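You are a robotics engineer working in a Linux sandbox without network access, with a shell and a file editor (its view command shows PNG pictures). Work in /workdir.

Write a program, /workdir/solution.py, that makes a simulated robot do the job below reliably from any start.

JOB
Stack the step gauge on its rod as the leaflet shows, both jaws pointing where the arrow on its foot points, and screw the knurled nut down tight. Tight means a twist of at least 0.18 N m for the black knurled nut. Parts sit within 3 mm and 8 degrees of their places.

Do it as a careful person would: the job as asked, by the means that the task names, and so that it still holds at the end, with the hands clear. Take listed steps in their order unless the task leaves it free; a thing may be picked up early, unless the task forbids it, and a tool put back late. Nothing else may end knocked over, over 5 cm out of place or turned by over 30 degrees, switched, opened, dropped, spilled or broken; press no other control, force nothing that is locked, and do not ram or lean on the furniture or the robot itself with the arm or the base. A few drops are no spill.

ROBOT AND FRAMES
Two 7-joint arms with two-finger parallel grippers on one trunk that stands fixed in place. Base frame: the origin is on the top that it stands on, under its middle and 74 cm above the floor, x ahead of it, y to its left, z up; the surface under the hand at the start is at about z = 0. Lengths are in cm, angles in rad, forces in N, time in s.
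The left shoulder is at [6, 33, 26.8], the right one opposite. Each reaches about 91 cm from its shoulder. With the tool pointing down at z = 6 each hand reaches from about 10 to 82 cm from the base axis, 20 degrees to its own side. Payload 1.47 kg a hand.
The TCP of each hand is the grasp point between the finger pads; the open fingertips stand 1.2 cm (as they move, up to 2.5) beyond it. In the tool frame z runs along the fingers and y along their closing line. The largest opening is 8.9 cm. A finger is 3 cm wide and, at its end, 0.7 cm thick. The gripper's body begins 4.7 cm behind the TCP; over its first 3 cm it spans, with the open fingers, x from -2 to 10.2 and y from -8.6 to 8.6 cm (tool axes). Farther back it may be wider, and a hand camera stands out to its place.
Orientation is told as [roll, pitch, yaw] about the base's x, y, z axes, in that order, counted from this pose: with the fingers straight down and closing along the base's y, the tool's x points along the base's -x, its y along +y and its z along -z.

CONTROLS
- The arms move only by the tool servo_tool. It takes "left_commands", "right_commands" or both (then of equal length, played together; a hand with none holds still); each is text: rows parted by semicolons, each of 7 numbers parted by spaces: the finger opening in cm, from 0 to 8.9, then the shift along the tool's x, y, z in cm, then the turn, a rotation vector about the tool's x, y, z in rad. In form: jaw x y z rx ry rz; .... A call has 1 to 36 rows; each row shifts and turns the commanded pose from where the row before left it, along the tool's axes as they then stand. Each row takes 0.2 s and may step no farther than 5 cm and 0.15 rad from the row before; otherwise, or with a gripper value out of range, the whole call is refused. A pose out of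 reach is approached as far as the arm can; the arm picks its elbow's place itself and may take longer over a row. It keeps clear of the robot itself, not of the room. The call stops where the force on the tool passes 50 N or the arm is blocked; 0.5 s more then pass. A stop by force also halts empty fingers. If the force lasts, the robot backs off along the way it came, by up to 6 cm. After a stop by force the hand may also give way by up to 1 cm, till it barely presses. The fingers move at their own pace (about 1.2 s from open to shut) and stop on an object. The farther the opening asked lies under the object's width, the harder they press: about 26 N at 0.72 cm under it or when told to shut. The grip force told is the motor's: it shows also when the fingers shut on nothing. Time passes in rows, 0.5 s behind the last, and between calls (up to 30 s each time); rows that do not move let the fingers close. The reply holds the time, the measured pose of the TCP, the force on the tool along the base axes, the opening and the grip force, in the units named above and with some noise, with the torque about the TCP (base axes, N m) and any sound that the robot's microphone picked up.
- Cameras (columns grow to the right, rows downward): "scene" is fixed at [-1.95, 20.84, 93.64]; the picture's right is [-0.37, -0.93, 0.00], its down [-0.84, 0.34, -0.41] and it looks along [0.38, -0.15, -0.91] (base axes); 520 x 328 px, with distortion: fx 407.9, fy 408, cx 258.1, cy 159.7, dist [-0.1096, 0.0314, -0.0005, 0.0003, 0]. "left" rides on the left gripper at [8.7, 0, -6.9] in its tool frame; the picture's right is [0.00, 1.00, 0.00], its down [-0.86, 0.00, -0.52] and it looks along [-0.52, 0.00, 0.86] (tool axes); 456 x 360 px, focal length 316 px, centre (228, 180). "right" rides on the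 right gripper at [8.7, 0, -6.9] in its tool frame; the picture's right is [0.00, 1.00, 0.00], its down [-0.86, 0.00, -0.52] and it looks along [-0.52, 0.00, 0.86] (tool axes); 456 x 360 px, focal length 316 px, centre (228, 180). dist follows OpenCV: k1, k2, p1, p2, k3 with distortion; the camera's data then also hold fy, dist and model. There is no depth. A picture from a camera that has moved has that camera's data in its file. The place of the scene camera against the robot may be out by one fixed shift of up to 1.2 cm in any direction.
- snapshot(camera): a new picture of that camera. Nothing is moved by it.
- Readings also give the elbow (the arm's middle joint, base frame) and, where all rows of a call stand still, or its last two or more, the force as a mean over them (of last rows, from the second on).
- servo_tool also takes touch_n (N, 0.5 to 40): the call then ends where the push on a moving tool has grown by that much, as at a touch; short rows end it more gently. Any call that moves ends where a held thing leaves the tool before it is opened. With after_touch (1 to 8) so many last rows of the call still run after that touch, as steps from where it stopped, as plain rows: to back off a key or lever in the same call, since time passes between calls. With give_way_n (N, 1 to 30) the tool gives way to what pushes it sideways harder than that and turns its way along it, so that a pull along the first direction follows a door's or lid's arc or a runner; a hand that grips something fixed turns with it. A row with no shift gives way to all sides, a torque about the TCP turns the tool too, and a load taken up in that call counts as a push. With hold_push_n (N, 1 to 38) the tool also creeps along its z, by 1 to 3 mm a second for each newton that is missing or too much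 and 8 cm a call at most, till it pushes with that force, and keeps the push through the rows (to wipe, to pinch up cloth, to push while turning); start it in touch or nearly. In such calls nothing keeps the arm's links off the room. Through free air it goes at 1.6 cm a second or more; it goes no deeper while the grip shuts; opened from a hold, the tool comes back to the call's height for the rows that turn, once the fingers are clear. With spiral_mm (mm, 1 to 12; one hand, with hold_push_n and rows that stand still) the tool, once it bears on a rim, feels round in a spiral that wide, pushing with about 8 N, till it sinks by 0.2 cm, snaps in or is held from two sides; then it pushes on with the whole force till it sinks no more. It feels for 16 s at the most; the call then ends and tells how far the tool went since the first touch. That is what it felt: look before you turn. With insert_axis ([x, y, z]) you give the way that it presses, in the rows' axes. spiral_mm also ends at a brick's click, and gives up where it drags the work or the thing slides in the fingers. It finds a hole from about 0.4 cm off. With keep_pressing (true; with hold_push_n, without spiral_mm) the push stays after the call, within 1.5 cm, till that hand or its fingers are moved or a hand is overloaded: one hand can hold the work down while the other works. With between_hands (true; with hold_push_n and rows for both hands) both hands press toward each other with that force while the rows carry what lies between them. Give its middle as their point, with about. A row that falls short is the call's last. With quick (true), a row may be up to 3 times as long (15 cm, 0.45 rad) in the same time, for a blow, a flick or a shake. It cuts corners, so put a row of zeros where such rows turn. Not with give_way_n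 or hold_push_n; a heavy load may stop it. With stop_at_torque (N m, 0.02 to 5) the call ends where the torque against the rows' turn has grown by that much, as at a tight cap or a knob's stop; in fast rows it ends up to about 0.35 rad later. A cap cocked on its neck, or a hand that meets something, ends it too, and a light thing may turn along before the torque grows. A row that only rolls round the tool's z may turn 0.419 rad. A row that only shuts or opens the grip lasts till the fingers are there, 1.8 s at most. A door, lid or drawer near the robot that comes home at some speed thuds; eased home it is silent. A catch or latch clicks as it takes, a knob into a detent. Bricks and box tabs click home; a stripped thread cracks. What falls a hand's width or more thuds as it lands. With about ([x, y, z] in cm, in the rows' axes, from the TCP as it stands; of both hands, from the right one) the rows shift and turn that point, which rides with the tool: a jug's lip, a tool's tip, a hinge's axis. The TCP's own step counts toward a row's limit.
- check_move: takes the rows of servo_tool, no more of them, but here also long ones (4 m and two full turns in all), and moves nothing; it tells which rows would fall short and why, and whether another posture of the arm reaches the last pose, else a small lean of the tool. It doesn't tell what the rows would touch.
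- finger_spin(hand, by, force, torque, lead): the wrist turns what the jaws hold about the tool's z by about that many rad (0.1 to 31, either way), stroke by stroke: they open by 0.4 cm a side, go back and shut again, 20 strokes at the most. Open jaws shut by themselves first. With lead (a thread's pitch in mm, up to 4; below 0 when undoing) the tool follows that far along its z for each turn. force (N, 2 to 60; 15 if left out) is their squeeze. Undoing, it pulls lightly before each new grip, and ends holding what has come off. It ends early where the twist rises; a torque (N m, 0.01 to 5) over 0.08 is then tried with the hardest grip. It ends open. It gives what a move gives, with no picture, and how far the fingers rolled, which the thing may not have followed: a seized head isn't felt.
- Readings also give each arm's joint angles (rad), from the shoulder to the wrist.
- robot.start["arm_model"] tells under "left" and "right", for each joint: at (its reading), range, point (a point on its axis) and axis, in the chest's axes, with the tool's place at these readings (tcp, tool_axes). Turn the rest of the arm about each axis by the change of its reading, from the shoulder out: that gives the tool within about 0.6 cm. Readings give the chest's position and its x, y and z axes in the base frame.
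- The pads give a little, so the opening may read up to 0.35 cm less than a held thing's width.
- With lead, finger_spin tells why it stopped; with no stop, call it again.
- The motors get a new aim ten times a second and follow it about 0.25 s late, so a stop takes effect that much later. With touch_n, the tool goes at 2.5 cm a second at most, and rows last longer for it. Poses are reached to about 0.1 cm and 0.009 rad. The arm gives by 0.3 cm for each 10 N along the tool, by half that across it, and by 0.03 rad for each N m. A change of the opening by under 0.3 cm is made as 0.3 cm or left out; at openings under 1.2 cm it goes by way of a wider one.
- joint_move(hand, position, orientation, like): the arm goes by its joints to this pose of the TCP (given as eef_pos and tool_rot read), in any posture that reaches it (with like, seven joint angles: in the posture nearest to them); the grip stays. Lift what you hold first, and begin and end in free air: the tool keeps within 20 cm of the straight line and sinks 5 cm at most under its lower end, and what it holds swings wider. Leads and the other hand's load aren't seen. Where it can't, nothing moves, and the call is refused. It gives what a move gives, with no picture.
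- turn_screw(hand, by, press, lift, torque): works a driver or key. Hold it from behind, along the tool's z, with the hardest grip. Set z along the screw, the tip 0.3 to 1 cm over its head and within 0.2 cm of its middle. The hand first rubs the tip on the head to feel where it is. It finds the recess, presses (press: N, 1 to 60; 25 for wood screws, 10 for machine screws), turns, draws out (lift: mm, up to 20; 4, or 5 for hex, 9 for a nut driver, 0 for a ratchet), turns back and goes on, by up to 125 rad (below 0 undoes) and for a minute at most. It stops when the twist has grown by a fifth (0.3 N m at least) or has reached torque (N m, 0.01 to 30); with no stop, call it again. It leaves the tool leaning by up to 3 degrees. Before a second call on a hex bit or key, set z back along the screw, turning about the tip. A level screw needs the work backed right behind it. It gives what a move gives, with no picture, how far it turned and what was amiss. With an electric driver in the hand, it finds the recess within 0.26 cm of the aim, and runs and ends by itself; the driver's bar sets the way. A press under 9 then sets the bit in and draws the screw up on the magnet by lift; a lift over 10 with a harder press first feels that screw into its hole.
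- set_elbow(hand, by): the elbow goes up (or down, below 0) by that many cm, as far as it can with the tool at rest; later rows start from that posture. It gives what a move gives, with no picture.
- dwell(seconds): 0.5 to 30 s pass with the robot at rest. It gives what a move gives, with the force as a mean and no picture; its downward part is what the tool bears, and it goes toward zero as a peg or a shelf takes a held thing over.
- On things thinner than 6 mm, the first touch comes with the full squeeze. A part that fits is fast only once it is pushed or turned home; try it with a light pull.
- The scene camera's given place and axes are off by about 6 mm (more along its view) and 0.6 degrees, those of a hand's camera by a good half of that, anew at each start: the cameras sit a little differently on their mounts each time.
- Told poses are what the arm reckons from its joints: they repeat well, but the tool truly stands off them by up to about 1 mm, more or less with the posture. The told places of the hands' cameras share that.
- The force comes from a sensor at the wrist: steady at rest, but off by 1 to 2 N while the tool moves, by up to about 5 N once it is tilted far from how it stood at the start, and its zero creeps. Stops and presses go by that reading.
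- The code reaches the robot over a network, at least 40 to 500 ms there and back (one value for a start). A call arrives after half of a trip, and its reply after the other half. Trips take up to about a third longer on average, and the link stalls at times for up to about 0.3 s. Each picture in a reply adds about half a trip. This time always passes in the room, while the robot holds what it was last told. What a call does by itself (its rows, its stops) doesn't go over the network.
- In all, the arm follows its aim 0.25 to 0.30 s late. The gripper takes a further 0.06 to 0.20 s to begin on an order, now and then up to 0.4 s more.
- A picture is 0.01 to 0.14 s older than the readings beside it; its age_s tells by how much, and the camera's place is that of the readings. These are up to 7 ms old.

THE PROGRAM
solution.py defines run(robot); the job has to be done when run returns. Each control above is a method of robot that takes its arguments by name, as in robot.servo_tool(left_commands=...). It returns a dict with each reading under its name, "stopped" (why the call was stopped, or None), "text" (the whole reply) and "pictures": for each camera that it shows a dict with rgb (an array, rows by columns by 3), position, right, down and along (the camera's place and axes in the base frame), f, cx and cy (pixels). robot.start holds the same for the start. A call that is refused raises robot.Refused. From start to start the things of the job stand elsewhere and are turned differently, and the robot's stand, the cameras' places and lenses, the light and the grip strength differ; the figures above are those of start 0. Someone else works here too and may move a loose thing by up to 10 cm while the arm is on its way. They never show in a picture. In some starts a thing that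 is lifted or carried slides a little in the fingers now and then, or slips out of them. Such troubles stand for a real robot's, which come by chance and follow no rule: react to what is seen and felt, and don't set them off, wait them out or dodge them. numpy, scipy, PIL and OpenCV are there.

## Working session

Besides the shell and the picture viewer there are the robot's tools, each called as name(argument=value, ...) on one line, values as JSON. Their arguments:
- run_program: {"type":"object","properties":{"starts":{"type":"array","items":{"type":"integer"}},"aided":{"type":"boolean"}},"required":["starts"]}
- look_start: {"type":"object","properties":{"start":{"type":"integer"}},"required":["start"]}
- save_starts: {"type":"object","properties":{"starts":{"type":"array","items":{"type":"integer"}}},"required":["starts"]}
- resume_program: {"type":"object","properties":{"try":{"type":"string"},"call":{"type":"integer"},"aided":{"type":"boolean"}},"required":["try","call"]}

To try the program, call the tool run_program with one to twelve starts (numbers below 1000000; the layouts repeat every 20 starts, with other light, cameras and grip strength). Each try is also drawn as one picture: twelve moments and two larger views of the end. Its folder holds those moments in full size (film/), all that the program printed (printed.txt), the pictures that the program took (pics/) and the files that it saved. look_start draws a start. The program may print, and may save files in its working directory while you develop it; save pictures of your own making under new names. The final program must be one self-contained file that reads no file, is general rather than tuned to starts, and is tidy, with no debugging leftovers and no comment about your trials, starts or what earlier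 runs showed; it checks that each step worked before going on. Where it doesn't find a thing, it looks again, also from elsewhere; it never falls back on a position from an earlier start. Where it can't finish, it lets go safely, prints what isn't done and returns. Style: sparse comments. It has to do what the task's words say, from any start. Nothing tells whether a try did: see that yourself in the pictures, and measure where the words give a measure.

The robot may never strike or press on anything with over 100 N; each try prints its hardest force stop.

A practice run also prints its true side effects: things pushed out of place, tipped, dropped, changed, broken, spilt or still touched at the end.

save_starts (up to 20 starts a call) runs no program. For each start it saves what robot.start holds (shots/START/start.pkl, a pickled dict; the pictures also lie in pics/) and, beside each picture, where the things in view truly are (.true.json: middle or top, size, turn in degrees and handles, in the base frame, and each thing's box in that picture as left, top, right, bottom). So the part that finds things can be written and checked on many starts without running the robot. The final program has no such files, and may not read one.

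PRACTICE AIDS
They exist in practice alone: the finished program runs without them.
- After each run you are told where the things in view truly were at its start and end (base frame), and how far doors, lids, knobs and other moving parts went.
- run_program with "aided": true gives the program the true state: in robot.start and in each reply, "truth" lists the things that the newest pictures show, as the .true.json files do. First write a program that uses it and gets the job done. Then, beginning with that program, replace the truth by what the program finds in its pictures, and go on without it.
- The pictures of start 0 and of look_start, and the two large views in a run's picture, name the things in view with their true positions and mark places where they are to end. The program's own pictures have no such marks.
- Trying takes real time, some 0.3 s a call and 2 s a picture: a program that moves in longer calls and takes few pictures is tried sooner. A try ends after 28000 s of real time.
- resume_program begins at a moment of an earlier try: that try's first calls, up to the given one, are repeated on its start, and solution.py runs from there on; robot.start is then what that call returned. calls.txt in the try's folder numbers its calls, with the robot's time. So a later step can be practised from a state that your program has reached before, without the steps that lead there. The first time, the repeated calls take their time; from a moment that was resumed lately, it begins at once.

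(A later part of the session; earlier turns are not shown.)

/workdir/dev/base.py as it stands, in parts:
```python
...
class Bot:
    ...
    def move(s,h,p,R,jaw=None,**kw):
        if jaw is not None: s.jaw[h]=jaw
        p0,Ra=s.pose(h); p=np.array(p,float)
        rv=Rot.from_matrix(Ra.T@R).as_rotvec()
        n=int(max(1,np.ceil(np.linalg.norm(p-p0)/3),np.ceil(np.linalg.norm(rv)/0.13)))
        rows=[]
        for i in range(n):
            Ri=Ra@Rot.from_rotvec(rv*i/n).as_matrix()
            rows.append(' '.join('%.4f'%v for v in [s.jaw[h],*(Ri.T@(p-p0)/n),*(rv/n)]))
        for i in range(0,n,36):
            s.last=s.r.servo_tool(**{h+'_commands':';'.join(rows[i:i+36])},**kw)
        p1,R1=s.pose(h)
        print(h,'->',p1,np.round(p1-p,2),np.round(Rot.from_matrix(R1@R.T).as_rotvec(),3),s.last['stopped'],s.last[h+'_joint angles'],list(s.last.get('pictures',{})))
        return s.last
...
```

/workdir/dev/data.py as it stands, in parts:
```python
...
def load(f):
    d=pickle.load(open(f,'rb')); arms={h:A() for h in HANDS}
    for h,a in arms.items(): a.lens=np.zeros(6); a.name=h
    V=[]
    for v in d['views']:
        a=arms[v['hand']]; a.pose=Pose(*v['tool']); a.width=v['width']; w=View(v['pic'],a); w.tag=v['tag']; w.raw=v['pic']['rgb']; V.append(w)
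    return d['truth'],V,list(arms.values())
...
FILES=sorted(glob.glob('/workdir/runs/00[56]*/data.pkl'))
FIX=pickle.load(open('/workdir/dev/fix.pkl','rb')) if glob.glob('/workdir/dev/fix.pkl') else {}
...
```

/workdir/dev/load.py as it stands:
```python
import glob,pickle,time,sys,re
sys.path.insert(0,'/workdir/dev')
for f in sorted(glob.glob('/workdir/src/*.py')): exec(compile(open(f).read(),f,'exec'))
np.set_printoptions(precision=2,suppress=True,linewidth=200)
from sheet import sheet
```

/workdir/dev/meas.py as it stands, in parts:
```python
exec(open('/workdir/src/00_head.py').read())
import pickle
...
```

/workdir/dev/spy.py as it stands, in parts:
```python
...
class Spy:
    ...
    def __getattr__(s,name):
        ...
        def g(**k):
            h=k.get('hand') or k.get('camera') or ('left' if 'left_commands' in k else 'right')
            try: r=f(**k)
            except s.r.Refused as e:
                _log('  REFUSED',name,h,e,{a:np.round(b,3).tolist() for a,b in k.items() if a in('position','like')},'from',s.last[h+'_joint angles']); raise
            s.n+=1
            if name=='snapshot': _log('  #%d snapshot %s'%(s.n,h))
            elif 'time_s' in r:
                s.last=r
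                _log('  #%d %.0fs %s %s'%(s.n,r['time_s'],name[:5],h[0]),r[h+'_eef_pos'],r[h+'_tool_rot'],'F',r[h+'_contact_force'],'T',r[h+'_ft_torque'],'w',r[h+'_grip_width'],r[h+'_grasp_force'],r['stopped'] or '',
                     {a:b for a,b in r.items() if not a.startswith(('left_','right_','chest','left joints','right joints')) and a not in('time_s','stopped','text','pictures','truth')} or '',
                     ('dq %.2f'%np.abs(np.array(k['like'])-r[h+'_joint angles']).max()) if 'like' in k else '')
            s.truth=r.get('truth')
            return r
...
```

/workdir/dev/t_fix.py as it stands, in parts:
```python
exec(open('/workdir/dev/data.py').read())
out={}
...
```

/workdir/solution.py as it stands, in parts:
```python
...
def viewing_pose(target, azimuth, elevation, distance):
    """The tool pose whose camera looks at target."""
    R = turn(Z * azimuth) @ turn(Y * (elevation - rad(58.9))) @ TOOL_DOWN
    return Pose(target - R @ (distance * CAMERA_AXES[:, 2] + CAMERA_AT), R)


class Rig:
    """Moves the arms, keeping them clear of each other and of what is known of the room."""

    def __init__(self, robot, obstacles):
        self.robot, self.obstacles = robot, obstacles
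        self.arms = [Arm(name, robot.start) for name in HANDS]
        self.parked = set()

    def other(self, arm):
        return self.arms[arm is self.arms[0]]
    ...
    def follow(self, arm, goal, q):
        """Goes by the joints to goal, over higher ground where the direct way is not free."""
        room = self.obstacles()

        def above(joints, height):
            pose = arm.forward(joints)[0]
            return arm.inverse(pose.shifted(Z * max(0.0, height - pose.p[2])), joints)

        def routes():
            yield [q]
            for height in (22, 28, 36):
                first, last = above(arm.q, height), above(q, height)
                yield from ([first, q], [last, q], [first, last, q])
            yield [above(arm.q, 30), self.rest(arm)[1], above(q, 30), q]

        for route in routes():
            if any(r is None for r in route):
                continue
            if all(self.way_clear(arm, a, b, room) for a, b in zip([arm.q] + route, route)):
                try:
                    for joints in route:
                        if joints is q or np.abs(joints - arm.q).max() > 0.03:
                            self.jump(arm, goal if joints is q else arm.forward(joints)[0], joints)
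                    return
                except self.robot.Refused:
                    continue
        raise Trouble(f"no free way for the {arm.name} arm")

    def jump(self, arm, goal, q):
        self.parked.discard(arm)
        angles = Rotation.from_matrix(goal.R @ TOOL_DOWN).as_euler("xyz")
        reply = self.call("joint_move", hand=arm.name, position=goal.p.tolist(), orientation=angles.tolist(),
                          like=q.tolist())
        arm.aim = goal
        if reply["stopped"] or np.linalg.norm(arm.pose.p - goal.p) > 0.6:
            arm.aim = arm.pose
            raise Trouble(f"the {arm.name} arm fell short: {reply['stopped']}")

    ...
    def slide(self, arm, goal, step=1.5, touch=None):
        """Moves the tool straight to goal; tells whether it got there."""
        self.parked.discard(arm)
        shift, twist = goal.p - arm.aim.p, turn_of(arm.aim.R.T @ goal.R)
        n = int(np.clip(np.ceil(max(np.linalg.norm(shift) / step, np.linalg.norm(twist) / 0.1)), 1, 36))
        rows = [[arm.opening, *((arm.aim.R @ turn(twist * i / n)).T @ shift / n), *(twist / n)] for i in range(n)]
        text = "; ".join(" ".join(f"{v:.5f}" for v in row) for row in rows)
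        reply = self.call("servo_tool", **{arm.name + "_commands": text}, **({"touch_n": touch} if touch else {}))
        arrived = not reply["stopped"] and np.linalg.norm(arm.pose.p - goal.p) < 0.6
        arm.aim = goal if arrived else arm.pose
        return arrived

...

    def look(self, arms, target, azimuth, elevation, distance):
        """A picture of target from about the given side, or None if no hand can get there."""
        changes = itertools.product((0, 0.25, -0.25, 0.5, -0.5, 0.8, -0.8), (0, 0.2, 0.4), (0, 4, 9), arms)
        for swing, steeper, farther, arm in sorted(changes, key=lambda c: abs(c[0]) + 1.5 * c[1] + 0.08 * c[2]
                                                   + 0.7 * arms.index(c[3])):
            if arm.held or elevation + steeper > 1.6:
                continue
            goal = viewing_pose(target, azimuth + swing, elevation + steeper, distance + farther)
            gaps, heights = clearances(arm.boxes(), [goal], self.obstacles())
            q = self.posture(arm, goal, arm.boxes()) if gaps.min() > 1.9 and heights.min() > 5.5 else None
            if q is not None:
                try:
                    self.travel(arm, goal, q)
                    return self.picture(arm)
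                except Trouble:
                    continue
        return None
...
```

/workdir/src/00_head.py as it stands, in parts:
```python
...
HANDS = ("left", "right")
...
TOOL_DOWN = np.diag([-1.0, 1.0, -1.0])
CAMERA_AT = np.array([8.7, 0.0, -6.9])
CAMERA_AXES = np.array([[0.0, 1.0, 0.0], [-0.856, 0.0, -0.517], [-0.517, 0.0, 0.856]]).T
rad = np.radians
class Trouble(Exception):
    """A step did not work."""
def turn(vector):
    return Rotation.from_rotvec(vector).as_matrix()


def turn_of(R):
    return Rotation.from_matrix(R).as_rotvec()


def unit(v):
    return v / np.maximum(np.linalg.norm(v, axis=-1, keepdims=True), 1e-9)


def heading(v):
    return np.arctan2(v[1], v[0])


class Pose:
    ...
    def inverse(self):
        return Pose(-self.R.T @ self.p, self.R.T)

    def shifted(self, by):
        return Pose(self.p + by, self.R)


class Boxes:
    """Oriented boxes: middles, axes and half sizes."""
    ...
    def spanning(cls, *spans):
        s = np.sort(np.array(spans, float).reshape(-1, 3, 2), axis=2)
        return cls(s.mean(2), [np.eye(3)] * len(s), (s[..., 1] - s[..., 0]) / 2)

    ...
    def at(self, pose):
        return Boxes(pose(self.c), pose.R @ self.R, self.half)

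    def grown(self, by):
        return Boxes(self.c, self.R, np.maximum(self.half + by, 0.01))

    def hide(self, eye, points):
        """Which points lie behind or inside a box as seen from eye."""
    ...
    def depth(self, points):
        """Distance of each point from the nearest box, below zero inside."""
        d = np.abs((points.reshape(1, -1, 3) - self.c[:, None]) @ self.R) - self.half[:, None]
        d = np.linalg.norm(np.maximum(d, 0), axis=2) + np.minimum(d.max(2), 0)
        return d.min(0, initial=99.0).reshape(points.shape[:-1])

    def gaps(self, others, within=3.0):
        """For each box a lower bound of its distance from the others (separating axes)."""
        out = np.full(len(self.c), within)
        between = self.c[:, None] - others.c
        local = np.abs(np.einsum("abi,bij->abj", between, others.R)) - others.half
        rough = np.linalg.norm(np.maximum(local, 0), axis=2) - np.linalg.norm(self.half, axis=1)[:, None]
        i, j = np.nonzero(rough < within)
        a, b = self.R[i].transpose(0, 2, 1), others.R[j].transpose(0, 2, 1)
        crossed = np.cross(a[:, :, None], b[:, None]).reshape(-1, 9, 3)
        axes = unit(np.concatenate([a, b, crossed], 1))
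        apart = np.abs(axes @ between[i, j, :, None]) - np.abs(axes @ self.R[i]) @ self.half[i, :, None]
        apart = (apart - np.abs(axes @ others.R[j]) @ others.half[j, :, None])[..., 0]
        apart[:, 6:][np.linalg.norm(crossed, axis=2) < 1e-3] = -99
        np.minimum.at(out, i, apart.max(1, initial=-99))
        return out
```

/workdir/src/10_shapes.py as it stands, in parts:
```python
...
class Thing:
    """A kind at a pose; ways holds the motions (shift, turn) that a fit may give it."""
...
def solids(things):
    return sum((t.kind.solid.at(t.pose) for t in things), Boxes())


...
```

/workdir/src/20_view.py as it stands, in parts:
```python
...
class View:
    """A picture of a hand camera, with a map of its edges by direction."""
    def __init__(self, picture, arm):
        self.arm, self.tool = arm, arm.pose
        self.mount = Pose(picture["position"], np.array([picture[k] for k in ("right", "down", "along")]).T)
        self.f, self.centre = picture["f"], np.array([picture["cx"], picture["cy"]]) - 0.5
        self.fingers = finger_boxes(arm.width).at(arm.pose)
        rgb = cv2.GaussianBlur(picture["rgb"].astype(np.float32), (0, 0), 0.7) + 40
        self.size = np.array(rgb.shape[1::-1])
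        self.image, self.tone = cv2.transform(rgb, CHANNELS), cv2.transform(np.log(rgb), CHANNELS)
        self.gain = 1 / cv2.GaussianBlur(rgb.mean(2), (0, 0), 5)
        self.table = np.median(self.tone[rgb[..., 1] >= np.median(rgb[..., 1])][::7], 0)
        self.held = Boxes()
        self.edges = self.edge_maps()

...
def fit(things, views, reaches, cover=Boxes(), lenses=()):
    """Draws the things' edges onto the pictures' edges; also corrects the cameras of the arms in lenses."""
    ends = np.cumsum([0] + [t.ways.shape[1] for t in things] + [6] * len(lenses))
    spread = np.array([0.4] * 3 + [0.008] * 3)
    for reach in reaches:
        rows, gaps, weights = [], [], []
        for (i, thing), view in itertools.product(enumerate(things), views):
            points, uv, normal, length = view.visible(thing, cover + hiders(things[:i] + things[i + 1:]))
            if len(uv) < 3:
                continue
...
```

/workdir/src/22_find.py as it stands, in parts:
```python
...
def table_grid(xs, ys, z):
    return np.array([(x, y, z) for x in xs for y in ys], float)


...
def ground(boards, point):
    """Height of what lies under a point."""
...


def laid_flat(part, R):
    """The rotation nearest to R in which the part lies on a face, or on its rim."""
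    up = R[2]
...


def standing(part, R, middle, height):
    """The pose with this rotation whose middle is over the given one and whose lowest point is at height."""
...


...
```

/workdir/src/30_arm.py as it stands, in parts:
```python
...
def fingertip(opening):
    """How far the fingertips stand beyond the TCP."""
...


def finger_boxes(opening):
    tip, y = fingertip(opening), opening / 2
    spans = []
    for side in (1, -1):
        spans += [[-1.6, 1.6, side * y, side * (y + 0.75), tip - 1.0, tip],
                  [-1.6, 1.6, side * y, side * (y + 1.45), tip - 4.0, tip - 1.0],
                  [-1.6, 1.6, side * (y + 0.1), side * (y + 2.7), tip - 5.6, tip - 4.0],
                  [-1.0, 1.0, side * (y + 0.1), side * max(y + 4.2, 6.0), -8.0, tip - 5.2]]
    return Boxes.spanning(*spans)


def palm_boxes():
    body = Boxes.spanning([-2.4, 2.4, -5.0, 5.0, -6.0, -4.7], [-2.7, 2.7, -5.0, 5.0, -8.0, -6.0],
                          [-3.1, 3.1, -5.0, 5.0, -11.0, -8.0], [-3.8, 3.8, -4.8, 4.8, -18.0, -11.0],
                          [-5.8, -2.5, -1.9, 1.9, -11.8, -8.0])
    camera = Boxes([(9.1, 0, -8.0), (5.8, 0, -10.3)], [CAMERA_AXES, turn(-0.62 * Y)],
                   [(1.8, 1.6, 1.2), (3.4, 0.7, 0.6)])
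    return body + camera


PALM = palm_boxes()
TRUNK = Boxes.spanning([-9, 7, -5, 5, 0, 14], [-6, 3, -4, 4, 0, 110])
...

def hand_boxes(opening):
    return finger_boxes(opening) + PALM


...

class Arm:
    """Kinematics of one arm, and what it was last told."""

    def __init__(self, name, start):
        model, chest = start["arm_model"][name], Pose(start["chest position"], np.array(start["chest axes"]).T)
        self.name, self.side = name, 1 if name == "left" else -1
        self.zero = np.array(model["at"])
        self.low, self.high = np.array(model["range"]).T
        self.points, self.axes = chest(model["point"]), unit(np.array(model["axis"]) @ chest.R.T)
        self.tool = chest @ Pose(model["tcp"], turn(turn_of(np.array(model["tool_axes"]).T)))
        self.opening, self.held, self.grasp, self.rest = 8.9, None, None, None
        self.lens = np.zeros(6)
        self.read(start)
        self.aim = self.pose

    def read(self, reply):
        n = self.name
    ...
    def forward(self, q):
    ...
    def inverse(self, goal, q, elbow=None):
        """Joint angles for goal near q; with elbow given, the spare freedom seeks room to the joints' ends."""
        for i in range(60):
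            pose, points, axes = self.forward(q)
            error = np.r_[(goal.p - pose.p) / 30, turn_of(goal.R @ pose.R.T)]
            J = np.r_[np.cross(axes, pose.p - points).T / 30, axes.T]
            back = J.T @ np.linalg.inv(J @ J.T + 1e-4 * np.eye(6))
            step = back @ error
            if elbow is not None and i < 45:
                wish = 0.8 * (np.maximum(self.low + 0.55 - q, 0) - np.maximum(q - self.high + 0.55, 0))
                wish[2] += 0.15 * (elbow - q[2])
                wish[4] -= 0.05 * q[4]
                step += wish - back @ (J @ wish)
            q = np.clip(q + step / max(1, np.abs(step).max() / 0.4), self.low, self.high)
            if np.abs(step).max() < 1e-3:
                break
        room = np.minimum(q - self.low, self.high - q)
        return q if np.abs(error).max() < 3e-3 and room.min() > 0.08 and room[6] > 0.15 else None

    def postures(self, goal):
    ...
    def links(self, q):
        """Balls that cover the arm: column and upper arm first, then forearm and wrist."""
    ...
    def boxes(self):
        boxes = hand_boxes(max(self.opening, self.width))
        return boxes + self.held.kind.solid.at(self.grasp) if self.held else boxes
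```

```bash
cd /workdir && python3 - <<'E'
import pickle
d=pickle.load(open('/workdir/shots/0/start.pkl','rb')); print(d['arm_model']['left']['range']); print(d['arm_model']['left']['point'])
E
python3 - <<'E'
s=open('/workdir/src/30_arm.py').read()
i=s.index('def finger_boxes'); j=s.index('def palm_boxes')
s=s[:i]+'''def finger_boxes(opening, wider=0.0):
    """The fingers, with the room that they sweep as they open wider."""
    tip, y, out = fingertip(opening), opening / 2, (opening + wider) / 2
    spans = []
    for side in (1, -1):
        spans += [[-1.6, 1.6, side * y, side * (out + 0.75), tip - 1.0, tip],
                  [-1.6, 1.6, side * y, side * (out + 1.45), tip - 4.0, tip - 1.0],
                  [-1.6, 1.6, side * (y + 0.1), side * (out + 2.7), tip - 5.6, tip - 4.0],
                  [-1.0, 1.0, side * (y + 0.1), side * max(out + 4.2, 6.0), -8.0, tip - 5.2]]
    return Boxes.spanning(*spans)


'''+s[j:]
i=s.index('def hand_boxes'); j=s.index('class Arm')
s=s[:i]+'''def hand_boxes(opening, wider=0.0):
    return finger_boxes(opening, wider) + PALM


def clearance(boxes, p, R, obstacles, within=2.0):
    """For boxes that ride with each of the poses p, R: the least gap to the obstacles and the table."""
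    p, R = np.reshape(p, (-1, 3)), np.reshape(R, (-1, 3, 3))
    out = []
    for k in range(0, len(p), 500):
        c = boxes.c @ np.swapaxes(R[k:k + 500], 1, 2) + p[k:k + 500, None]
        placed = Boxes(c, R[k:k + 500, None] @ boxes.R, np.tile(boxes.half, (len(c), 1)))
        low = placed.c[:, 2] - (np.abs(placed.R[:, 2]) * placed.half).sum(1)
        out.append(np.minimum(placed.gaps(obstacles, within), low).reshape(len(c), -1).min(1))
    return np.concatenate(out) if out else np.zeros(0)


'''+s[j:]
s=s.replace("self.opening, self.held, self.grasp, self.rest = 8.9, None, None, None","self.opening, self.held, self.grasp, self.span, self.rest = 8.9, None, None, 0.0, None")
s=s.replace('''        boxes = hand_boxes(max(self.opening, self.width))
        return boxes + self.held.kind.solid.at(self.grasp) if self.held else boxes''','''        if self.held:
            return hand_boxes(self.span) + self.held.solid.at(self.grasp)
        return hand_boxes(self.width)''')
s=s.replace("wish[4] -= 0.05 * q[4]","wish[3] -= 0.5 * max(0.0, q[3] - 2.75)\n                wish[4] -= 0.05 * q[4]")
open('/workdir/src/30_arm.py','w').write(s)
s=open('/workdir/src/20_view.py').read()
s=s.replace("self.fingers = finger_boxes(arm.width).at(arm.pose)","self.fingers = finger_boxes(arm.span + 0.3 if arm.held else arm.width).at(arm.pose)\n        self.held = arm.held.solid.at(arm.pose @ arm.grasp) if arm.held else Boxes()")
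s=s.replace("        self.held = Boxes()\n","")
open('/workdir/src/20_view.py','w').write(s)
s=open('/workdir/dev/data.py').read()
s=s.replace("a.name=h","a.name=h; a.held=None")
open('/workdir/dev/data.py','w').write(s)
s=open('/workdir/src/00_head.py').read()
s=s.replace('''        out = np.full(len(self.c), within)
        between = self.c[:, None] - others.c
        local = np.abs(np.einsum("abi,bij->abj", between, others.R)) - others.half
        rough = np.linalg.norm(np.maximum(local, 0), axis=2) - np.linalg.norm(self.half, axis=1)[:, None]
        i, j = np.nonzero(rough < within)
        a, b = self.R[i].transpose(0, 2, 1), others.R[j].transpose(0, 2, 1)
        crossed = np.cross(a[:, :, None], b[:, None]).reshape(-1, 9, 3)
        axes = unit(np.concatenate([a, b, crossed], 1))
        apart = np.abs(axes @ between[i, j, :, None]) - np.abs(axes @ self.R[i]) @ self.half[i, :, None]
''','''        out = np.full(len(self.c), float(within))
        mine, theirs = ((np.abs(b.R) @ b.half[..., None])[..., 0] for b in (self, others))
        near = np.ones((len(self.c), len(others.c)), bool)
        for k in range(3):
            near &= np.abs(self.c[:, k, None] - others.c[:, k]) < mine[:, k, None] + theirs[:, k] + within
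        i, j = np.nonzero(near)
        a, b = self.R[i].transpose(0, 2, 1), others.R[j].transpose(0, 2, 1)
        crossed = np.cross(a[:, :, None], b[:, None]).reshape(-1, 9, 3)
        axes = unit(np.concatenate([a, b, crossed], 1))
        apart = np.abs(axes @ (self.c[i] - others.c[j])[..., None]) - np.abs(axes @ self.R[i]) @ self.half[i, :, None]
''')
open('/workdir/src/00_head.py','w').write(s)
E
cat > src/35_rig.py <<'E'


def viewing_pose(target, azimuth, elevation, distance):
    """The tool pose whose camera looks at target."""
    R = turn(Z * azimuth) @ turn(Y * (elevation - rad(58.9))) @ TOOL_DOWN
    return Pose(target - R @ (distance * CAMERA_AXES[:, 2] + CAMERA_AT), R)


class Unreachable(Trouble):
    """The arm cannot go there; it has touched nothing."""


class Rig:
    """Moves the arms, keeping them clear of each other and of what is known of the room."""

    def __init__(self, robot, obstacles):
        self.robot, self.obstacles = robot, obstacles
        self.arms = [Arm(name, robot.start) for name in HANDS]
        self.parked = set()

    def other(self, arm):
        return self.arms[arm is self.arms[0]]

    def call(self, control, **arguments):
        reply = getattr(self.robot, control)(**arguments)
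        for arm in self.arms:
            arm.read(reply)
        return reply

    def elbow_room(self, arm, q, boxes, room, other_q):
        """The least gap of links and hand to the rest of the robot; zero if a link comes near the room."""
        balls, radii = arm.links(q)
        if (room.depth(balls[5:]) - radii[5:]).min() < 1.0 or (balls[5:, 2] - radii[5:]).min() < 1.0:
            return 0.0
        other, hand = self.other(arm), boxes.at(arm.forward(q)[0])
        far, far_radii = other.links(other_q)
        far_hand = other.boxes().at(other.forward(other_q)[0])
        gaps = [hand.depth(balls[:9]) - radii[:9], hand.gaps(far_hand + TRUNK, 8), [12 * (3.35 - q[3])],
                np.linalg.norm(balls[-5:, None] - balls[:8], axis=2) - radii[-5:, None] - radii[:8] + 2.5,
                np.linalg.norm(balls[:, None] - far, axis=2) - radii[:, None] - far_radii,
                hand.depth(far) - far_radii, (far_hand + TRUNK).depth(balls[5:]) - radii[5:]]
        return min(np.min(g) for g in gaps)

    def posture(self, arm, goal, boxes, rise=np.zeros(3), need=5.5):
        """Joint angles for goal shifted by rise, from which the tool can go straight to goal."""
        room, other_q = self.obstacles(), self.rest(self.other(arm))[1]
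        for q in arm.postures(goal):
            for share in np.linspace(0, 1, 1 + int(np.ceil(np.linalg.norm(rise) / 7))):
                q = arm.inverse(goal.shifted(share * rise), q)
                if q is None or self.elbow_room(arm, q, boxes, room, other_q) < need:
                    break
            else:
                return q
        return None

    def rest(self, arm):
        goal = Pose([24, arm.side * 60, 36], turn(Z * arm.side * 2.6) @ TOOL_DOWN)
        if arm.rest is None:
            arm.rest = next(arm.postures(goal))
        return goal, arm.rest

    def park(self, arm):
        if arm not in self.parked:
            self.follow(arm, *self.rest(arm))
            self.parked.add(arm)

    def way_clear(self, arm, start, end, room):
        boxes, other_q = arm.boxes(), self.other(arm).q
        way = np.linspace(start, end, 3 + int(np.abs(end - start)[:6].max() / 0.05 + abs(end - start)[6] / 0.15))
        poses = [arm.forward(q)[0] for q in way]
        gaps = clearance(boxes, [t.p for t in poses], [t.R for t in poses], room)
        if gaps.min() < min(1.8, gaps[0] - 0.1, gaps[-1] - 0.1):
            return False
        first, *between, last = [self.elbow_room(arm, q, boxes, room, other_q) for q in (start, *way[2:-1:3], end)]
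        return min(between, default=9) > min(3.0, first - 0.5, last - 0.5)

    def follow(self, arm, goal, q):
        """Goes by the joints to goal, over higher ground where the direct way is not free."""
        room, refusals = self.obstacles(), 0

        def above(joints, height):
            pose = arm.forward(joints)[0]
            return arm.inverse(pose.shifted(Z * max(0.0, height - pose.p[2])), joints)

        def routes():
            yield [q]
            for height in (16, 23, 29, 37):
                yield [above(arm.q, height), q]
                yield [above(q, height), q]
                yield [above(arm.q, height), above(q, height), q]
            yield [above(arm.q, 30), self.rest(arm)[1], above(q, 30), q]

        for route in routes():
            if any(r is None for r in route):
                continue
            if all(self.way_clear(arm, a, b, room) for a, b in zip([arm.q] + route, route)):
                try:
                    for joints in route:
                        if joints is q or min(np.abs(joints - arm.q).max(), np.abs(joints - q).max()) > 0.01:
                            self.jump(arm, goal if joints is q else arm.forward(joints)[0], joints)
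                    return
                except self.robot.Refused:
                    refusals += 1
                    if refusals > (4 if q is arm.rest else 1):
                        break
        raise Unreachable(f"no free way for the {arm.name} arm")

    def jump(self, arm, goal, q):
        angles = Rotation.from_matrix(goal.R @ TOOL_DOWN).as_euler("xyz")
        reply = self.call("joint_move", hand=arm.name, position=goal.p.tolist(), orientation=angles.tolist(),
                          like=q.tolist())
        self.parked.discard(arm)
        arm.aim = goal
        if np.linalg.norm(arm.pose.p - goal.p) > 0.6:
            arm.aim = arm.pose
            raise Trouble(f"the {arm.name} arm fell short: {reply['stopped']}")

    def travel(self, arm, goal, q):
        self.park(self.other(arm))
        self.follow(arm, goal, q)

    def rows(self, arm, goal, step):
        shift, twist = goal.p - arm.aim.p, turn_of(arm.aim.R.T @ goal.R)
        n = int(np.clip(np.ceil(max(np.linalg.norm(shift) / step, np.linalg.norm(twist) / 0.1)), 1, 36))
        rows = [[arm.opening, *((arm.aim.R @ turn(twist * i / n)).T @ shift / n), *(twist / n)] for i in range(n)]
        return {arm.name + "_commands": "; ".join(" ".join(f"{v:.5f}" for v in row) for row in rows)}

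    def slide(self, arm, goal, step=1.5, **options):
        """Moves the tool straight to goal; tells whether it got there."""
        self.parked.discard(arm)
        reply = self.call("servo_tool", **self.rows(arm, goal, step), **options)
        arrived = not reply["stopped"] and np.linalg.norm(arm.pose.p - goal.p) < 0.6
        arm.aim = goal if arrived else arm.pose
        return arrived

    def grip(self, arm, opening):
        arm.opening = float(np.clip(opening, 0, 8.9))
        self.slide(arm, arm.aim)

    def picture(self, arm):
        return View(self.robot.snapshot(camera=arm.name)["pictures"][arm.name], arm)

    def look(self, arms, target, azimuth, elevation, distance):
        """A picture of target from about the given side, or None if no hand can get there."""
        room, tries = self.obstacles(), 0
        cover = room.grown(-0.3)
        cover.half[cover.depth(target) < 0 or cover.c[:, 2] < 5] = 0.01
        changes = itertools.product((0, 0.25, -0.25, 0.5, -0.5, 0.8, -0.8), (0, 0.2, 0.4), (0, 4, 9), arms)
        for swing, steeper, farther, arm in sorted(changes, key=lambda c: abs(c[0]) + 1.5 * c[1] + 0.08 * c[2]
                                                   + 0.7 * arms.index(c[3])):
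            goal, boxes = viewing_pose(target, azimuth + swing, elevation + steeper, distance + farther), arm.boxes()
            if elevation + steeper > 1.6 or clearance(boxes, goal.p, goal.R, room + TABLE_LAYER)[0] < 1.5:
                continue
            q = None if cover.hide(goal(CAMERA_AT), target[None])[0] else self.posture(arm, goal, boxes)
            if q is not None and tries < 4:
                try:
                    self.travel(arm, goal, q)
                    return self.picture(arm)
                except Unreachable:
                    tries += 1
        return None
E
sed -i 's/^BASES = .*/&\nTABLE_LAYER = Boxes.spanning([-20, 90, -90, 90, 0, 4.2])/' src/30_arm.py
python3 - <<'E'
s=open('/workdir/src/35_rig.py').read()
s=s.replace('''        cover = room.grown(-0.3)
        cover.half[cover.depth(target) < 0 or cover.c[:, 2] < 5] = 0.01
''','')
s=s.replace("def look(self, arms, target, azimuth, elevation, distance):","def look(self, arms, target, azimuth, elevation, distance, cover=Boxes()):")
open('/workdir/src/35_rig.py','w').write(s)
E
```

```text
[[-3.05433, 3.05433], [-2.02458, 2.05949], [-3.05433, 3.05433], [-0.05236, 3.15905], [-3.05433, 3.05433], [-1.65806, 3.10669], [-3.05433, 3.05433]]
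[[6.0, 33.0, 0.0], [6.0, 33.0, 0.0], [-1.92, 54.37, 18.42], [2.14, 53.19, 21.53], [30.49, 33.91, 29.15], [30.49, 33.91, 29.15], [36.25, 28.91, 19.48]]
```

```bash
cd /workdir && cat > src/40_plan.py <<'E'


# Choosing grips. A grip is the pose of the tool in the part's frame.

LEAST_GAP = 0.14
RELEASE = 0.8
PICK_RISE = 6.0


def pitch(R):
    """The lean of the tool about its closing line, above zero with the camera on the upper side."""
    return np.arctan2(R[..., 2, 0], -R[..., 2, 2])


def pinches(part, up):
    """Ways to close on a part: line, width, and the middle and half sides of the patch that the pads may bear on."""
    top, zero = part.height / 2, np.zeros(3)
    if part.form == "block":
        return [(X, 2.4, zero, top * Z, 1.2 * Y), (Y, 2.4, zero, top * Z, 1.2 * X),
                (Z, part.height, zero, 1.2 * X, 1.2 * Y)]
    if part.form == "jaw":
        return [(Y, 2.4, -X, top * Z, 2.2 * X), (X, 6.4, -2 * X, top * Z, 0.6 * Y), (Z, 1.0, -1.6 * X, Y, 2.8 * X)]
    level = turn(Z * (heading(up) + np.pi / 2))
    return [(level @ turn(Z * a) @ X, 2 * part.outline[0, 0], part.hub / 2 * Z, (top - part.hub / 2) * Z, zero)
            for a in np.arange(8) * np.pi / 8] + [(Z, part.height, zero, 0.65 * level @ Y, 0.65 * level @ X)]


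def crowding(width, p, R, room):
    """Cost of the hand's nearness to things at these poses, infinite where it does not fit."""
    cost = np.full(len(p), np.inf)
    for w in np.unique(width):
        i = np.flatnonzero(width == w)
        i = i[clearance(hand_boxes(w, RELEASE), p[i], R[i], room, 0.2) > LEAST_GAP]
        cost[i] = 3 * (0.7 - clearance(hand_boxes(w, RELEASE + 0.3), p[i] + 0.55 * Z, R[i], room, 0.7))
    return cost


class Grips:
    """Many grips on one part, with width, cost, and a face normal across the closing line."""

    def __init__(self, part, p, R, width, cost, face):
        self.part, self.p, self.R, self.width, self.cost, self.face = part, p, R, width, cost, face

    def __getitem__(self, i):
        return Grips(self.part, self.p[i], self.R[i], self.width[i], self.cost[i], self.face[i])


def grips_on(thing, room):
    """All grips with which a hand fits round the part where it lies."""
    part, up = thing.kind, thing.pose.R[2]
    floor, rows = (part.corners @ up).min(), []
    grid = np.array(list(itertools.product(np.linspace(-0.9, 0.9, 10), np.linspace(-0.92, 0.92, 12))))
    sideways, heights = np.array(list(itertools.product(np.arange(-11, 12) * 0.3, (0.2, 0.4, 0.7, 1, 1.4, 1.8, 2.3)))).T
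    for (line, width, middle, u, v), sign in itertools.product(pinches(part, up), (1, -1)):
        y = sign * line
        if abs(y @ up) > 0.6:
            continue
        rising, patch = unit(up - y * (y @ up)), middle + grid @ [u, v]
        area = 4 * np.linalg.norm(u) * (np.linalg.norm(v) or 0.8)
        bulge = np.zeros(3) if v.any() else 0.4 * np.cross(y, Z)
        for z in turn(rad(np.arange(0, 360, 10))[:, None] * y) @ unit(u):
            x = np.cross(y, z)
            lean = np.arctan2(x @ up, -z @ up)
            if not rad(-36) < lean < rad(66):
                continue
            tip = middle + sideways[:, None] * np.cross(y, rising)
            wanted = floor + heights + 1.6 * abs(x @ up) + width / 2 * abs(y @ up)
            tip = tip + ((wanted - tip @ up) / (rising @ up))[:, None] * rising
            across, along = ((patch - tip[:, None]) @ axis for axis in (x, z))
            inside = (np.abs(across) < 1.4 - abs(bulge @ x)) & (along < -0.12 - abs(bulge @ z)) & (along > -3.6)
            hold = area * inside.mean(1)
            lever = np.linalg.norm(inside @ patch / np.maximum(inside.sum(1), 1)[:, None] - 0.85 * part.middle, axis=1)
            cost = 1.5 / np.maximum(hold, 0.1) + 0.3 * lever + 0.15 * np.abs((middle - tip) @ x)
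            cost += (0.6 if lean > 0 else 1.6) * lean ** 2 + 4 * abs(y @ up)
            rows += [(tip[i] - fingertip(width) * z, np.c_[x, y, z], width, cost[i], unit(u))
                     for i in np.flatnonzero(hold > 0.7)]
    grips = Grips(part, *(np.array(column) for column in zip(*rows)))
    grips.cost += crowding(grips.width, thing.pose(grips.p), thing.pose.R @ grips.R, room)
    return grips[np.isfinite(grips.cost)]


def mountings(grips, seat, room):
    """Cost, grip and tool pose for each way to bring the part to its seat on the rod."""
    part = grips.part
    turns = seat.R @ part.symmetries[::2 if part.form == "round" else 1]
    i, k = np.mgrid[:len(grips.p), :len(turns)].reshape(2, -1)
    p, R = seat.p + (turns[k] @ grips.p[i, :, None])[..., 0], turns[k] @ grips.R[i]
    cost = grips.cost[i] + pitch(R) ** 2
    usable = (np.abs(R[:, 2, 1]) < 0.05) & (np.abs(pitch(R)) < rad(36)) & (grips.width[i] < 3)
    if part is NUT:
        usable &= (np.abs(pitch(R)) < 0.05) & (np.linalg.norm(grips.p[i, :2], axis=1) < 0.2)
    best = np.flatnonzero(usable)[np.argsort(cost[usable])][:8000]
    cost = cost[best] + crowding(grips.width[i[best]], p[best], R[best], room)
    return [(c, i[j], Pose(p[j], R[j])) for c, j in zip(cost, best) if np.isfinite(c)]


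def layings(grips, drop=0.2):
    """Cost, grip, tool pose and lie for each way to set the part down at the origin.

    The lie is 0 for upright, 1 for on its side and 2 for upside down."""
    part, options = grips.part, []
    for quarter, slant in itertools.product(range(4), (0.0, 0.26, -0.26)):
        up = (turn(grips.R[:, :, 1] * quarter * np.pi / 2) @ grips.face[..., None])[..., 0]
        lie = np.round(1 - (part.symmetries[:, 2, 2] * up[:, 2:]).max(1))
        local = (up[:, None] @ grips.R)[:, 0]
        lean = np.arctan2(local[:, 0], -local[:, 2]) + slant
        usable = (lean > rad(-31)) & (lean < rad(62)) & ((lie == 0) | (slant == 0))
        for w in np.unique(grips.width[usable]):
            i = np.flatnonzero(usable & (grips.width == w) & ((part is not JAW) | (np.abs(up[:, 0]) < 0.5)))
            R = TOOL_DOWN @ turn(lean[i, None] * Y) if len(i) else np.zeros((0, 3, 3))
            lying = R @ np.swapaxes(grips.R[i], 1, 2)
            p = (lying @ (grips.p[i] - part.middle)[..., None])[..., 0]
            p[:, 2] -= (lying[:, 2] @ (part.corners - part.middle).T).min(1)
            short = np.maximum(0.2 - clearance(hand_boxes(w, RELEASE), p, R, Boxes()), 0)
            cost = grips.cost[i] + np.where(lean[i] > 0, 0.6, 1.6) * lean[i] ** 2 + 3 * abs(slant) + 6 * short
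            options += [(cost[j], i[j], Pose(p[j] + short[j] * Z, R[j]), lie[i[j]]) for j in np.flatnonzero(short < drop)]
    return options


def free_spots(near, arm, things, count=3):
    """Roomy places on the table or on a board for setting a part down."""
    grid = table_grid(np.arange(18, 56, 1.5), np.arange(-54, 55, 1.5), 0)
    boards = solids([t for t in things if t.kind is BOARD])
    on_board = boards.grown([-3.5, -3.5, 0]).depth(grid + Z) < 0
    free = solids([t for t in things if t.kind is not BOARD]).depth(grid + Z)
    free = np.where(on_board, free, np.minimum(free, boards.depth(grid + Z) + 1))
    reach = np.linalg.norm(grid[:, :2] - arm.points[0, :2], axis=1)
    merit = np.minimum(free, 8) - 0.05 * np.linalg.norm(grid - near, axis=1) - 0.3 * np.abs(reach - np.clip(reach, 30, 52))
    for _ in range(count):
        best = merit.argmax()
        yield grid[best] + BOARD_TOP * on_board[best] * Z
        merit[np.linalg.norm(grid - grid[best], axis=1) < 12] = -np.inf


def rise_of(tool):
    """The way up from a grip, in the plane of the pads."""
    return PICK_RISE * unit(Z - tool.R[:, 1] * tool.R[2, 1])


def way_out_free(width, tool, rise, room):
    p = tool.p + np.linspace(0, 1, 9)[:, None] * rise
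    return clearance(hand_boxes(width, RELEASE), p, [tool.R] * len(p), room, 0.2).min() > LEAST_GAP


class Move:
    """One pick and place: the tool poses at both ends, and the joint angles above them."""

    def __init__(self, arm, width, grip, mounts):
        self.arm, self.width, self.grip, self.mounts = arm, width, grip, mounts
        self.pick = self.pick_q = self.place = self.place_q = None


class Planner:
    """Finds moves for one part among the other things; seat is its place on the rod."""

    def __init__(self, rig, others, seat):
        self.rig, self.others, self.room, self.seat = rig, others, solids(others), seat
        self.postures, self.spots = {}, {}

    def posture(self, arm, tool, boxes, rise, need):
        key = (arm, need, *np.round(tool.R.ravel() * 4), *np.round(tool.p / 5))
        if self.postures.get(key, True) is not None:
            self.postures[key] = self.rig.posture(arm, tool, boxes, rise, need)
        return self.postures[key]

    def rise_to_rod(self, part):
        return Z * (ROD_TOP + 2.5 + part.height / 2 - self.seat.p[2])

    def place(self, move, part, tool, need, near):
        """Completes the move with a pose and a posture for placing, if there is one."""
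        boxes = hand_boxes(move.width, RELEASE) + part.solid.at(move.grip.inverse())
        if move.mounts:
            tools, rise = [tool], self.rise_to_rod(part)
        else:
            if move.arm not in self.spots:
                self.spots[move.arm] = list(free_spots(near.p, move.arm, self.others))
            yaws = heading(near.R[:, 1]) - np.pi / 2 + rad([0, 30, -30, 60, -60, 90, -90, 120, -120, 150, -150, 180])
            tools = [Pose(spot, turn(Z * yaw)) @ tool for spot in self.spots[move.arm] for yaw in yaws]
            gaps = clearance(boxes, [t.p + 0.8 * Z for t in tools], [t.R for t in tools], self.room)
            tools, rise = [t for t, gap in zip(tools, gaps) if gap > 0.7], PICK_RISE * Z
        for move.place in tools:
            move.place_q = self.posture(move.arm, move.place, boxes, rise, need)
            if move.place_q is not None:
                return True
        return False

    def moves(self, thing, staged):
        """Moves, the best first: onto the rod, else to a free place and nearer to upright."""
        grips = grips_on(thing, self.room)
        lie = round(thing.tilt / (np.pi / 2))
        options = [(cost, i, tool, True) for cost, i, tool in mountings(grips, self.seat, self.room)]
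        options += [(cost + 3 + 6 * new + 20 * (staged and new >= lie), i, tool, False)
                    for cost, i, tool, new in layings(grips[np.arange(len(grips.p))])]
        hands = [(0.7 * (arm.side * (thing.pose.p[1] - self.seat.p[1]) < 0) + extra, arm, need)
                 for arm in self.rig.arms for extra, need in ((0, 5.5), (2.5, 2.0))]
        costs = np.array([o[0] for o in options])[:, None] + [h[0] for h in hands]
        offered = set()
        for k in np.argsort(costs, axis=None):
            (_, i, tool, mounts), (_, arm, need) = options[k // len(hands)], hands[k % len(hands)]
            move = Move(arm, grips.width[i], Pose(grips.p[i], grips.R[i]), mounts)
            move.pick = thing.pose @ move.grip
            key = (arm, *np.round(move.pick.R.ravel() * 2))
            if key in offered:
                continue
            rise = rise_of(move.pick)
            move.pick_q = self.posture(arm, move.pick, hand_boxes(move.width, 1.5), rise, need)
            if (move.pick_q is not None and way_out_free(move.width, move.pick, rise, self.room)
                    and self.place(move, thing.kind, tool, need, move.pick)):
                offered.add(key)
                move.cost = costs.flat[k]
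                yield move
E
sed -i 's/layings(grips\[np.arange(len(grips.p))\])/layings(grips)/' src/40_plan.py
cat > dev/t_plan.py <<'E'
exec(open('/workdir/dev/data.py').read())
PP={**pickle.load(open('/tmp/parts0.pkl','rb')),**pickle.load(open('/tmp/parts1.pkl','rb'))}
class R_: pass
K={k.name:k for k in (FOOT,BOARD,LEAFLET)}
for f in FILES[int(sys.argv[1])::2]:
    r=R_(); r.start=pickle.load(open(f,'rb'))['start']
    th=[Thing(K[n],Pose(p,R)) for n,p,R in FIX[f]['things']]
    loose=[Thing(STACK[i],Pose(p,R)) for i,p,R,_ in PP[f]]; placed=[]; z=2
    for kind in STACK:
        t=[t for t in loose if t.kind is kind][0]; loose.remove(t)
        seat=th[0].pose@Pose([0,0,z+kind.height/2]); z+=kind.height; staged=False; s=''
        for step in range(4):
            oth=th+loose+placed; rig=Rig(r,lambda:solids(oth)); t0=time.time()
            m=next(Planner(rig,oth,seat).moves(t,staged),None)
            if m is None: s+=' NONE %.1fs'%(time.time()-t0); break
            g=m.grip.inverse()
            s+=' | t%d %s w%.1f %d>%d c%.1f at %s %s %.1fs'%(np.degrees(t.tilt),m.arm.name[0],m.width,round(np.degrees(pitch(m.pick.R))),round(np.degrees(pitch(m.place.R))),m.cost,g.p[::2].round(1),'M' if m.mounts else (m.place@g).p.round(),time.time()-t0)
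            if m.mounts: break
            P=m.place@g; t=Thing(kind,standing(kind,laid_flat(kind,P.R),P(kind.middle),ground(th[1:3],P(kind.middle)))); staged=True
        print(f[-12:-9],'%-7s'%kind.name[:7],s,flush=True); placed.append(Thing(kind,seat))
E
cp /tmp/parts?.pkl dev/; export OMP_NUM_THREADS=1 OPENBLAS_NUM_THREADS=1; timeout 500 python3 dev/t_plan.py 0 > /tmp/o0 & timeout 500 python3 dev/t_plan.py 1 > /tmp/o1; wait; cat /tmp/o0 /tmp/o1 | sort -k2,2 -s | awk '!(/\| t0 / && !/\|.*\|/ && NR%4)'
```

```text
107 10 mm c  | t89 l w2.4 10>10 c12.3 at [1.3 2. ] [32. 21.  3.] 0.3s | t89 l w2.4 60>-15 c6.3 at [-0.5  2.4] [32. 21.  3.] 0.2s | t0 l w2.4 0>0 c1.6 at [0.9 2.2] M 0.1s
102 10 mm c  | t58 l w2.4 48>-10 c5.3 at [-0.9  2.5] M 0.3s
110 10 mm c  | t89 l w2.4 30>30 c14.4 at [-1.5  1.4] [34. 44.  1.] 1.4s | t89 l w2.4 60>-15 c6.3 at [-0.5  2.4] [36. 44.  1.] 0.3s | t0 l w2.4 0>0 c1.6 at [-0.9  2.2] M 0.1s
112 10 mm c  | t54 l w2.4 54>0 c2.6 at [-1.1  2.2] M 0.1s
118 10 mm c  | t89 l w2.4 10>10 c11.0 at [-1.2  2.4] [38. 27.  3.] 0.1s | t89 l w2.4 -20>55 c6.6 at [-1.   2.4] [38. 27.  3.] 0.3s | t0 l w2.4 0>0 c1.6 at [-0.9  2.2] M 0.1s
103 15 mm s  | t0 l w2.4 0>0 c1.0 at [0.9 2. ] M 0.2s
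107 15 mm s  | t0 r w2.4 50>50 c7.6 at [-1.2  2.4] [33.  2.  1.] 0.2s | t0 r w2.4 0>0 c1.0 at [0.9 2. ] M 0.1s
111 15 mm s  | t0 r w2.4 0>0 c1.7 at [-0.9  2. ] M 0.8s
114 15 mm s  | t89 l w2.4 30>30 c13.4 at [-1.6  1.6] [18.  4.  3.] 2.0s | t89 r w2.4 60>-30 c5.9 at [-0.3  2.7] M 0.4s
106 15 mm s  | t0 l w2.4 0>0 c1.0 at [0.9 2. ] M 0.2s
108 15 mm s  | t89 l w2.4 60>-30 c2.7 at [-0.3  2.7] M 0.2s
110 15 mm s  | t89 l w2.4 60>-30 c2.7 at [-0.3  2.7] M 0.1s
112 15 mm s  | t89 l w2.4 60>-30 c2.7 at [-0.3  2.7] M 0.1s
118 15 mm s  | t89 l w2.4 60>-30 c2.7 at [-0.3  2.7] M 0.1s
101 20 mm c  | t89 l w2.4 60>-30 c4.9 at [-1.1  2.4] M 0.7s
107 20 mm c  | t0 l w2.4 20>20 c4.1 at [0.9 2.6] M 2.3s
111 20 mm c  | t88 l w2.4 59>-30 c4.8 at [-1.   2.4] M 0.4s
114 20 mm c  | t89 l w2.4 50>-25 c5.8 at [-0.9  2.5] [33. 20.  1.] 0.2s | t0 l w2.4 20>20 c1.6 at [0.9 2.6] M 0.3s
102 20 mm c  | t89 r w2.4 60>-30 c3.4 at [-1.3  2.6] M 0.3s
104 20 mm c  | t4 l w2.4 20>20 c2.1 at [0.9 2.7] M 0.4s
106 20 mm c  | t89 l w2.4 60>-30 c5.5 at [-1.3  2.6] M 0.5s
108 20 mm c  | t47 l w2.4 52>10 c9.0 at [-1.4  2.1] [18.  7.  1.] 2.1s | t0 l w2.4 20>20 c1.6 at [0.9 2.6] M 0.3s
110 20 mm c  | t89 l w2.4 60>-30 c2.4 at [-1.1  2.4] M 0.1s
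118 20 mm c  | t89 l w2.4 60>-30 c5.2 at [-1.3  2.6] M 0.3s
103 30 mm s  | t89 r w2.4 60>-30 c2.9 at [-0.9  2.7] M 0.3s
109 30 mm s  | t89 l w2.4 -30>60 c4.9 at [-0.4  2.5] [45. 36.  2.] 0.3s | t0 l w2.4 20>20 c1.2 at [1.1 2.1] M 0.5s
111 30 mm s  | t89 l w2.4 60>-30 c4.7 at [-0.9  2.7] M 0.5s
104 30 mm s  | t89 l w2.4 -30>60 c4.9 at [-0.4  2.5] [33. 46.  2.] 0.9s | t0 l w2.4 20>20 c3.7 at [1.1 2.1] M 4.6s
106 30 mm s  | t0 l w2.4 20>20 c1.2 at [1.1 2.1] M 0.5s
118 30 mm s  | t89 l w2.4 -30>45 c7.6 at [1.  3.1] [34. 26.  4.] 0.2s | t0 l w2.4 20>20 c1.2 at [1.1 2.1] M 0.5s
101 collar   | t58 l w2.2 1>45 c8.3 at [-1.2  2. ] [ 27. -12.   3.] 0.4s | t0 r w2.2 0>0 c1.4 at [-0.   2.2] M 0.2s
105 collar   | t89 l w2.2 0>0 c11.3 at [1.2 1.8] [ 20. -16.   1.] 0.3s | t89 r w1.0 10>10 c30.1 at [-0.2  1.8] [ 32. -16.   3.] 0.4s | t90 r w1.0 0>0 c29.9 at [-0.   1.6] [ 32. -16.   3.] 0.1s | t90 r w1.0 0>0 c29.9 at [0.  1.6] [ 32. -16.   3.] 0.1s
107 collar   | t0 r w2.2 0>0 c1.4 at [-0.   2.2] M 0.5s
109 collar   NONE 0.1s
102 collar   | t0 r w2.2 0>0 c1.4 at [-0.   2.2] M 0.2s
104 collar   | t89 r w2.2 0>0 c11.2 at [1.2 1.8] [28. -4.  3.] 0.1s | t89 r w1.0 0>0 c29.9 at [0.  1.6] [28. -4.  3.] 0.2s | t90 r w1.0 0>0 c29.9 at [-0.   1.6] [28. -4.  3.] 0.1s | t90 r w1.0 0>0 c29.9 at [-0.   1.6] [28. -4.  3.] 0.1s
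110 collar   | t0 r w2.2 0>0 c1.4 at [-0.   2.2] M 0.3s
112 collar   NONE 0.1s
101 jaw      | t0 r w2.4 0>0 c3.8 at [3.4 2.2] M 0.1s
103 jaw      | t59 r w6.4 59>0 c6.0 at [-0.7  1.7] [ 48. -33.   1.] 0.2s | t0 r w2.4 0>0 c3.8 at [3.4 2.2] M 0.1s
105 jaw      | t0 r w2.4 0>0 c3.9 at [1.3 2.2] [ 37. -33.   1.] 0.1s | t0 r w2.4 0>0 c3.8 at [3.4 2.2] M 0.0s
105 jaw      | t0 r w2.4 0>0 c3.8 at [-3.4  2.2] M 0.1s
107 jaw      | t0 l w6.4 0>0 c8.9 at [-0.9  1.7] [31. -0.  0.] 0.2s | t0 r w2.4 0>0 c4.2 at [-3.4  2.2] M 0.1s
107 jaw      NONE 0.0s
109 jaw      | t0 r w2.4 0>0 c3.8 at [-3.4  2.2] M 0.1s
114 jaw      | t0 l w2.4 10>10 c7.8 at [-1.9  2.2] [35. 20.  1.] 1.4s | t0 l w2.4 0>0 c3.8 at [3.4 2.2] M 0.1s
114 jaw      | t31 r w2.4 21>-10 c4.8 at [-1.   2.7] [ 41. -40.   1.] 0.2s | t0 r w2.4 0>0 c6.3 at [3.4 2.2] M 0.2s
104 jaw      | t25 r w2.4 24>0 c4.8 at [1.4 2.3] [ 43. -19.   0.] 0.1s | t0 r w2.4 0>0 c3.8 at [3.4 2.2] M 0.1s
106 jaw      NONE 0.0s
108 jaw      | t27 l w2.4 8>-20 c4.3 at [-3.4  3.1] M 0.3s
108 jaw      | t2 r w2.4 0>0 c3.9 at [3.4 2.2] M 0.1s
110 jaw      | t28 r w2.4 14>-10 c6.4 at [0.3 2.5] [ 36. -10.   2.] 0.1s | t0 r w2.4 0>0 c3.8 at [-3.4  2.2] M 0.1s
112 jaw      | t0 r w2.4 0>0 c3.8 at [-3.4  2.2] M 0.1s
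101 nut      | t90 r w2.8 40>40 c10.9 at [-1.   1.5] [22. -6.  3.] 0.7s | t90 r w2.8 0>0 c29.9 at [0.2 1.8] [22. -6.  3.] 0.5s | t90 r w2.8 0>0 c29.9 at [0.2 1.8] [22. -6.  3.] 0.5s | t90 r w2.8 0>0 c29.9 at [0.2 1.8] [22. -6.  3.] 0.5s
103 nut      | t0 r w2.8 0>0 c0.9 at [-0.   1.9] M 0.2s
109 nut      | t89 r w2.8 0>0 c9.9 at [0.8 1.8] [30. -8.  3.] 0.1s | t90 r w2.8 -20>55 c8.5 at [-0.7  2.1] [30. -8.  3.] 0.1s | t0 r w2.8 0>0 c0.9 at [-0.   1.9] M 0.2s
111 nut      | t40 r w2.8 29>55 c5.7 at [-1.1  1.8] [ 33. -20.   3.] 1.0s | t0 r w2.8 0>0 c0.9 at [-0.   1.9] M 0.2s
114 nut      | t0 l w2.8 -10>-10 c7.3 at [0.5 2.1] [24.  2.  3.] 25.1s | t0 l w2.8 0>0 c0.9 at [0.  1.9] M 0.3s
102 nut      | t92 r w2.8 27>30 c10.4 at [-0.9  1.7] [ 32. -16.   3.] 0.6s | t90 l w2.8 -20>55 c8.0 at [-0.7  2.1] [ 20. -14.   1.] 0.6s | t0 l w2.8 0>0 c1.6 at [-0.   1.9] M 0.7s
106 nut      | t11 l w2.8 12>0 c1.6 at [-0.2  2. ] M 0.7s
108 nut      | t53 r w2.8 47>10 c10.7 at [-1.1  1.6] [ 30. -15.   3.] 7.0s | t90 l w2.8 -20>55 c8.0 at [-0.7  2.1] [ 28. -14.   3.] 0.3s | t0 r w2.8 0>0 c0.9 at [-0.   1.9] M 0.2s
110 nut      NONE 0.1s
118 nut      | t0 r w2.8 0>0 c0.9 at [0.  1.9] M 0.2s
```

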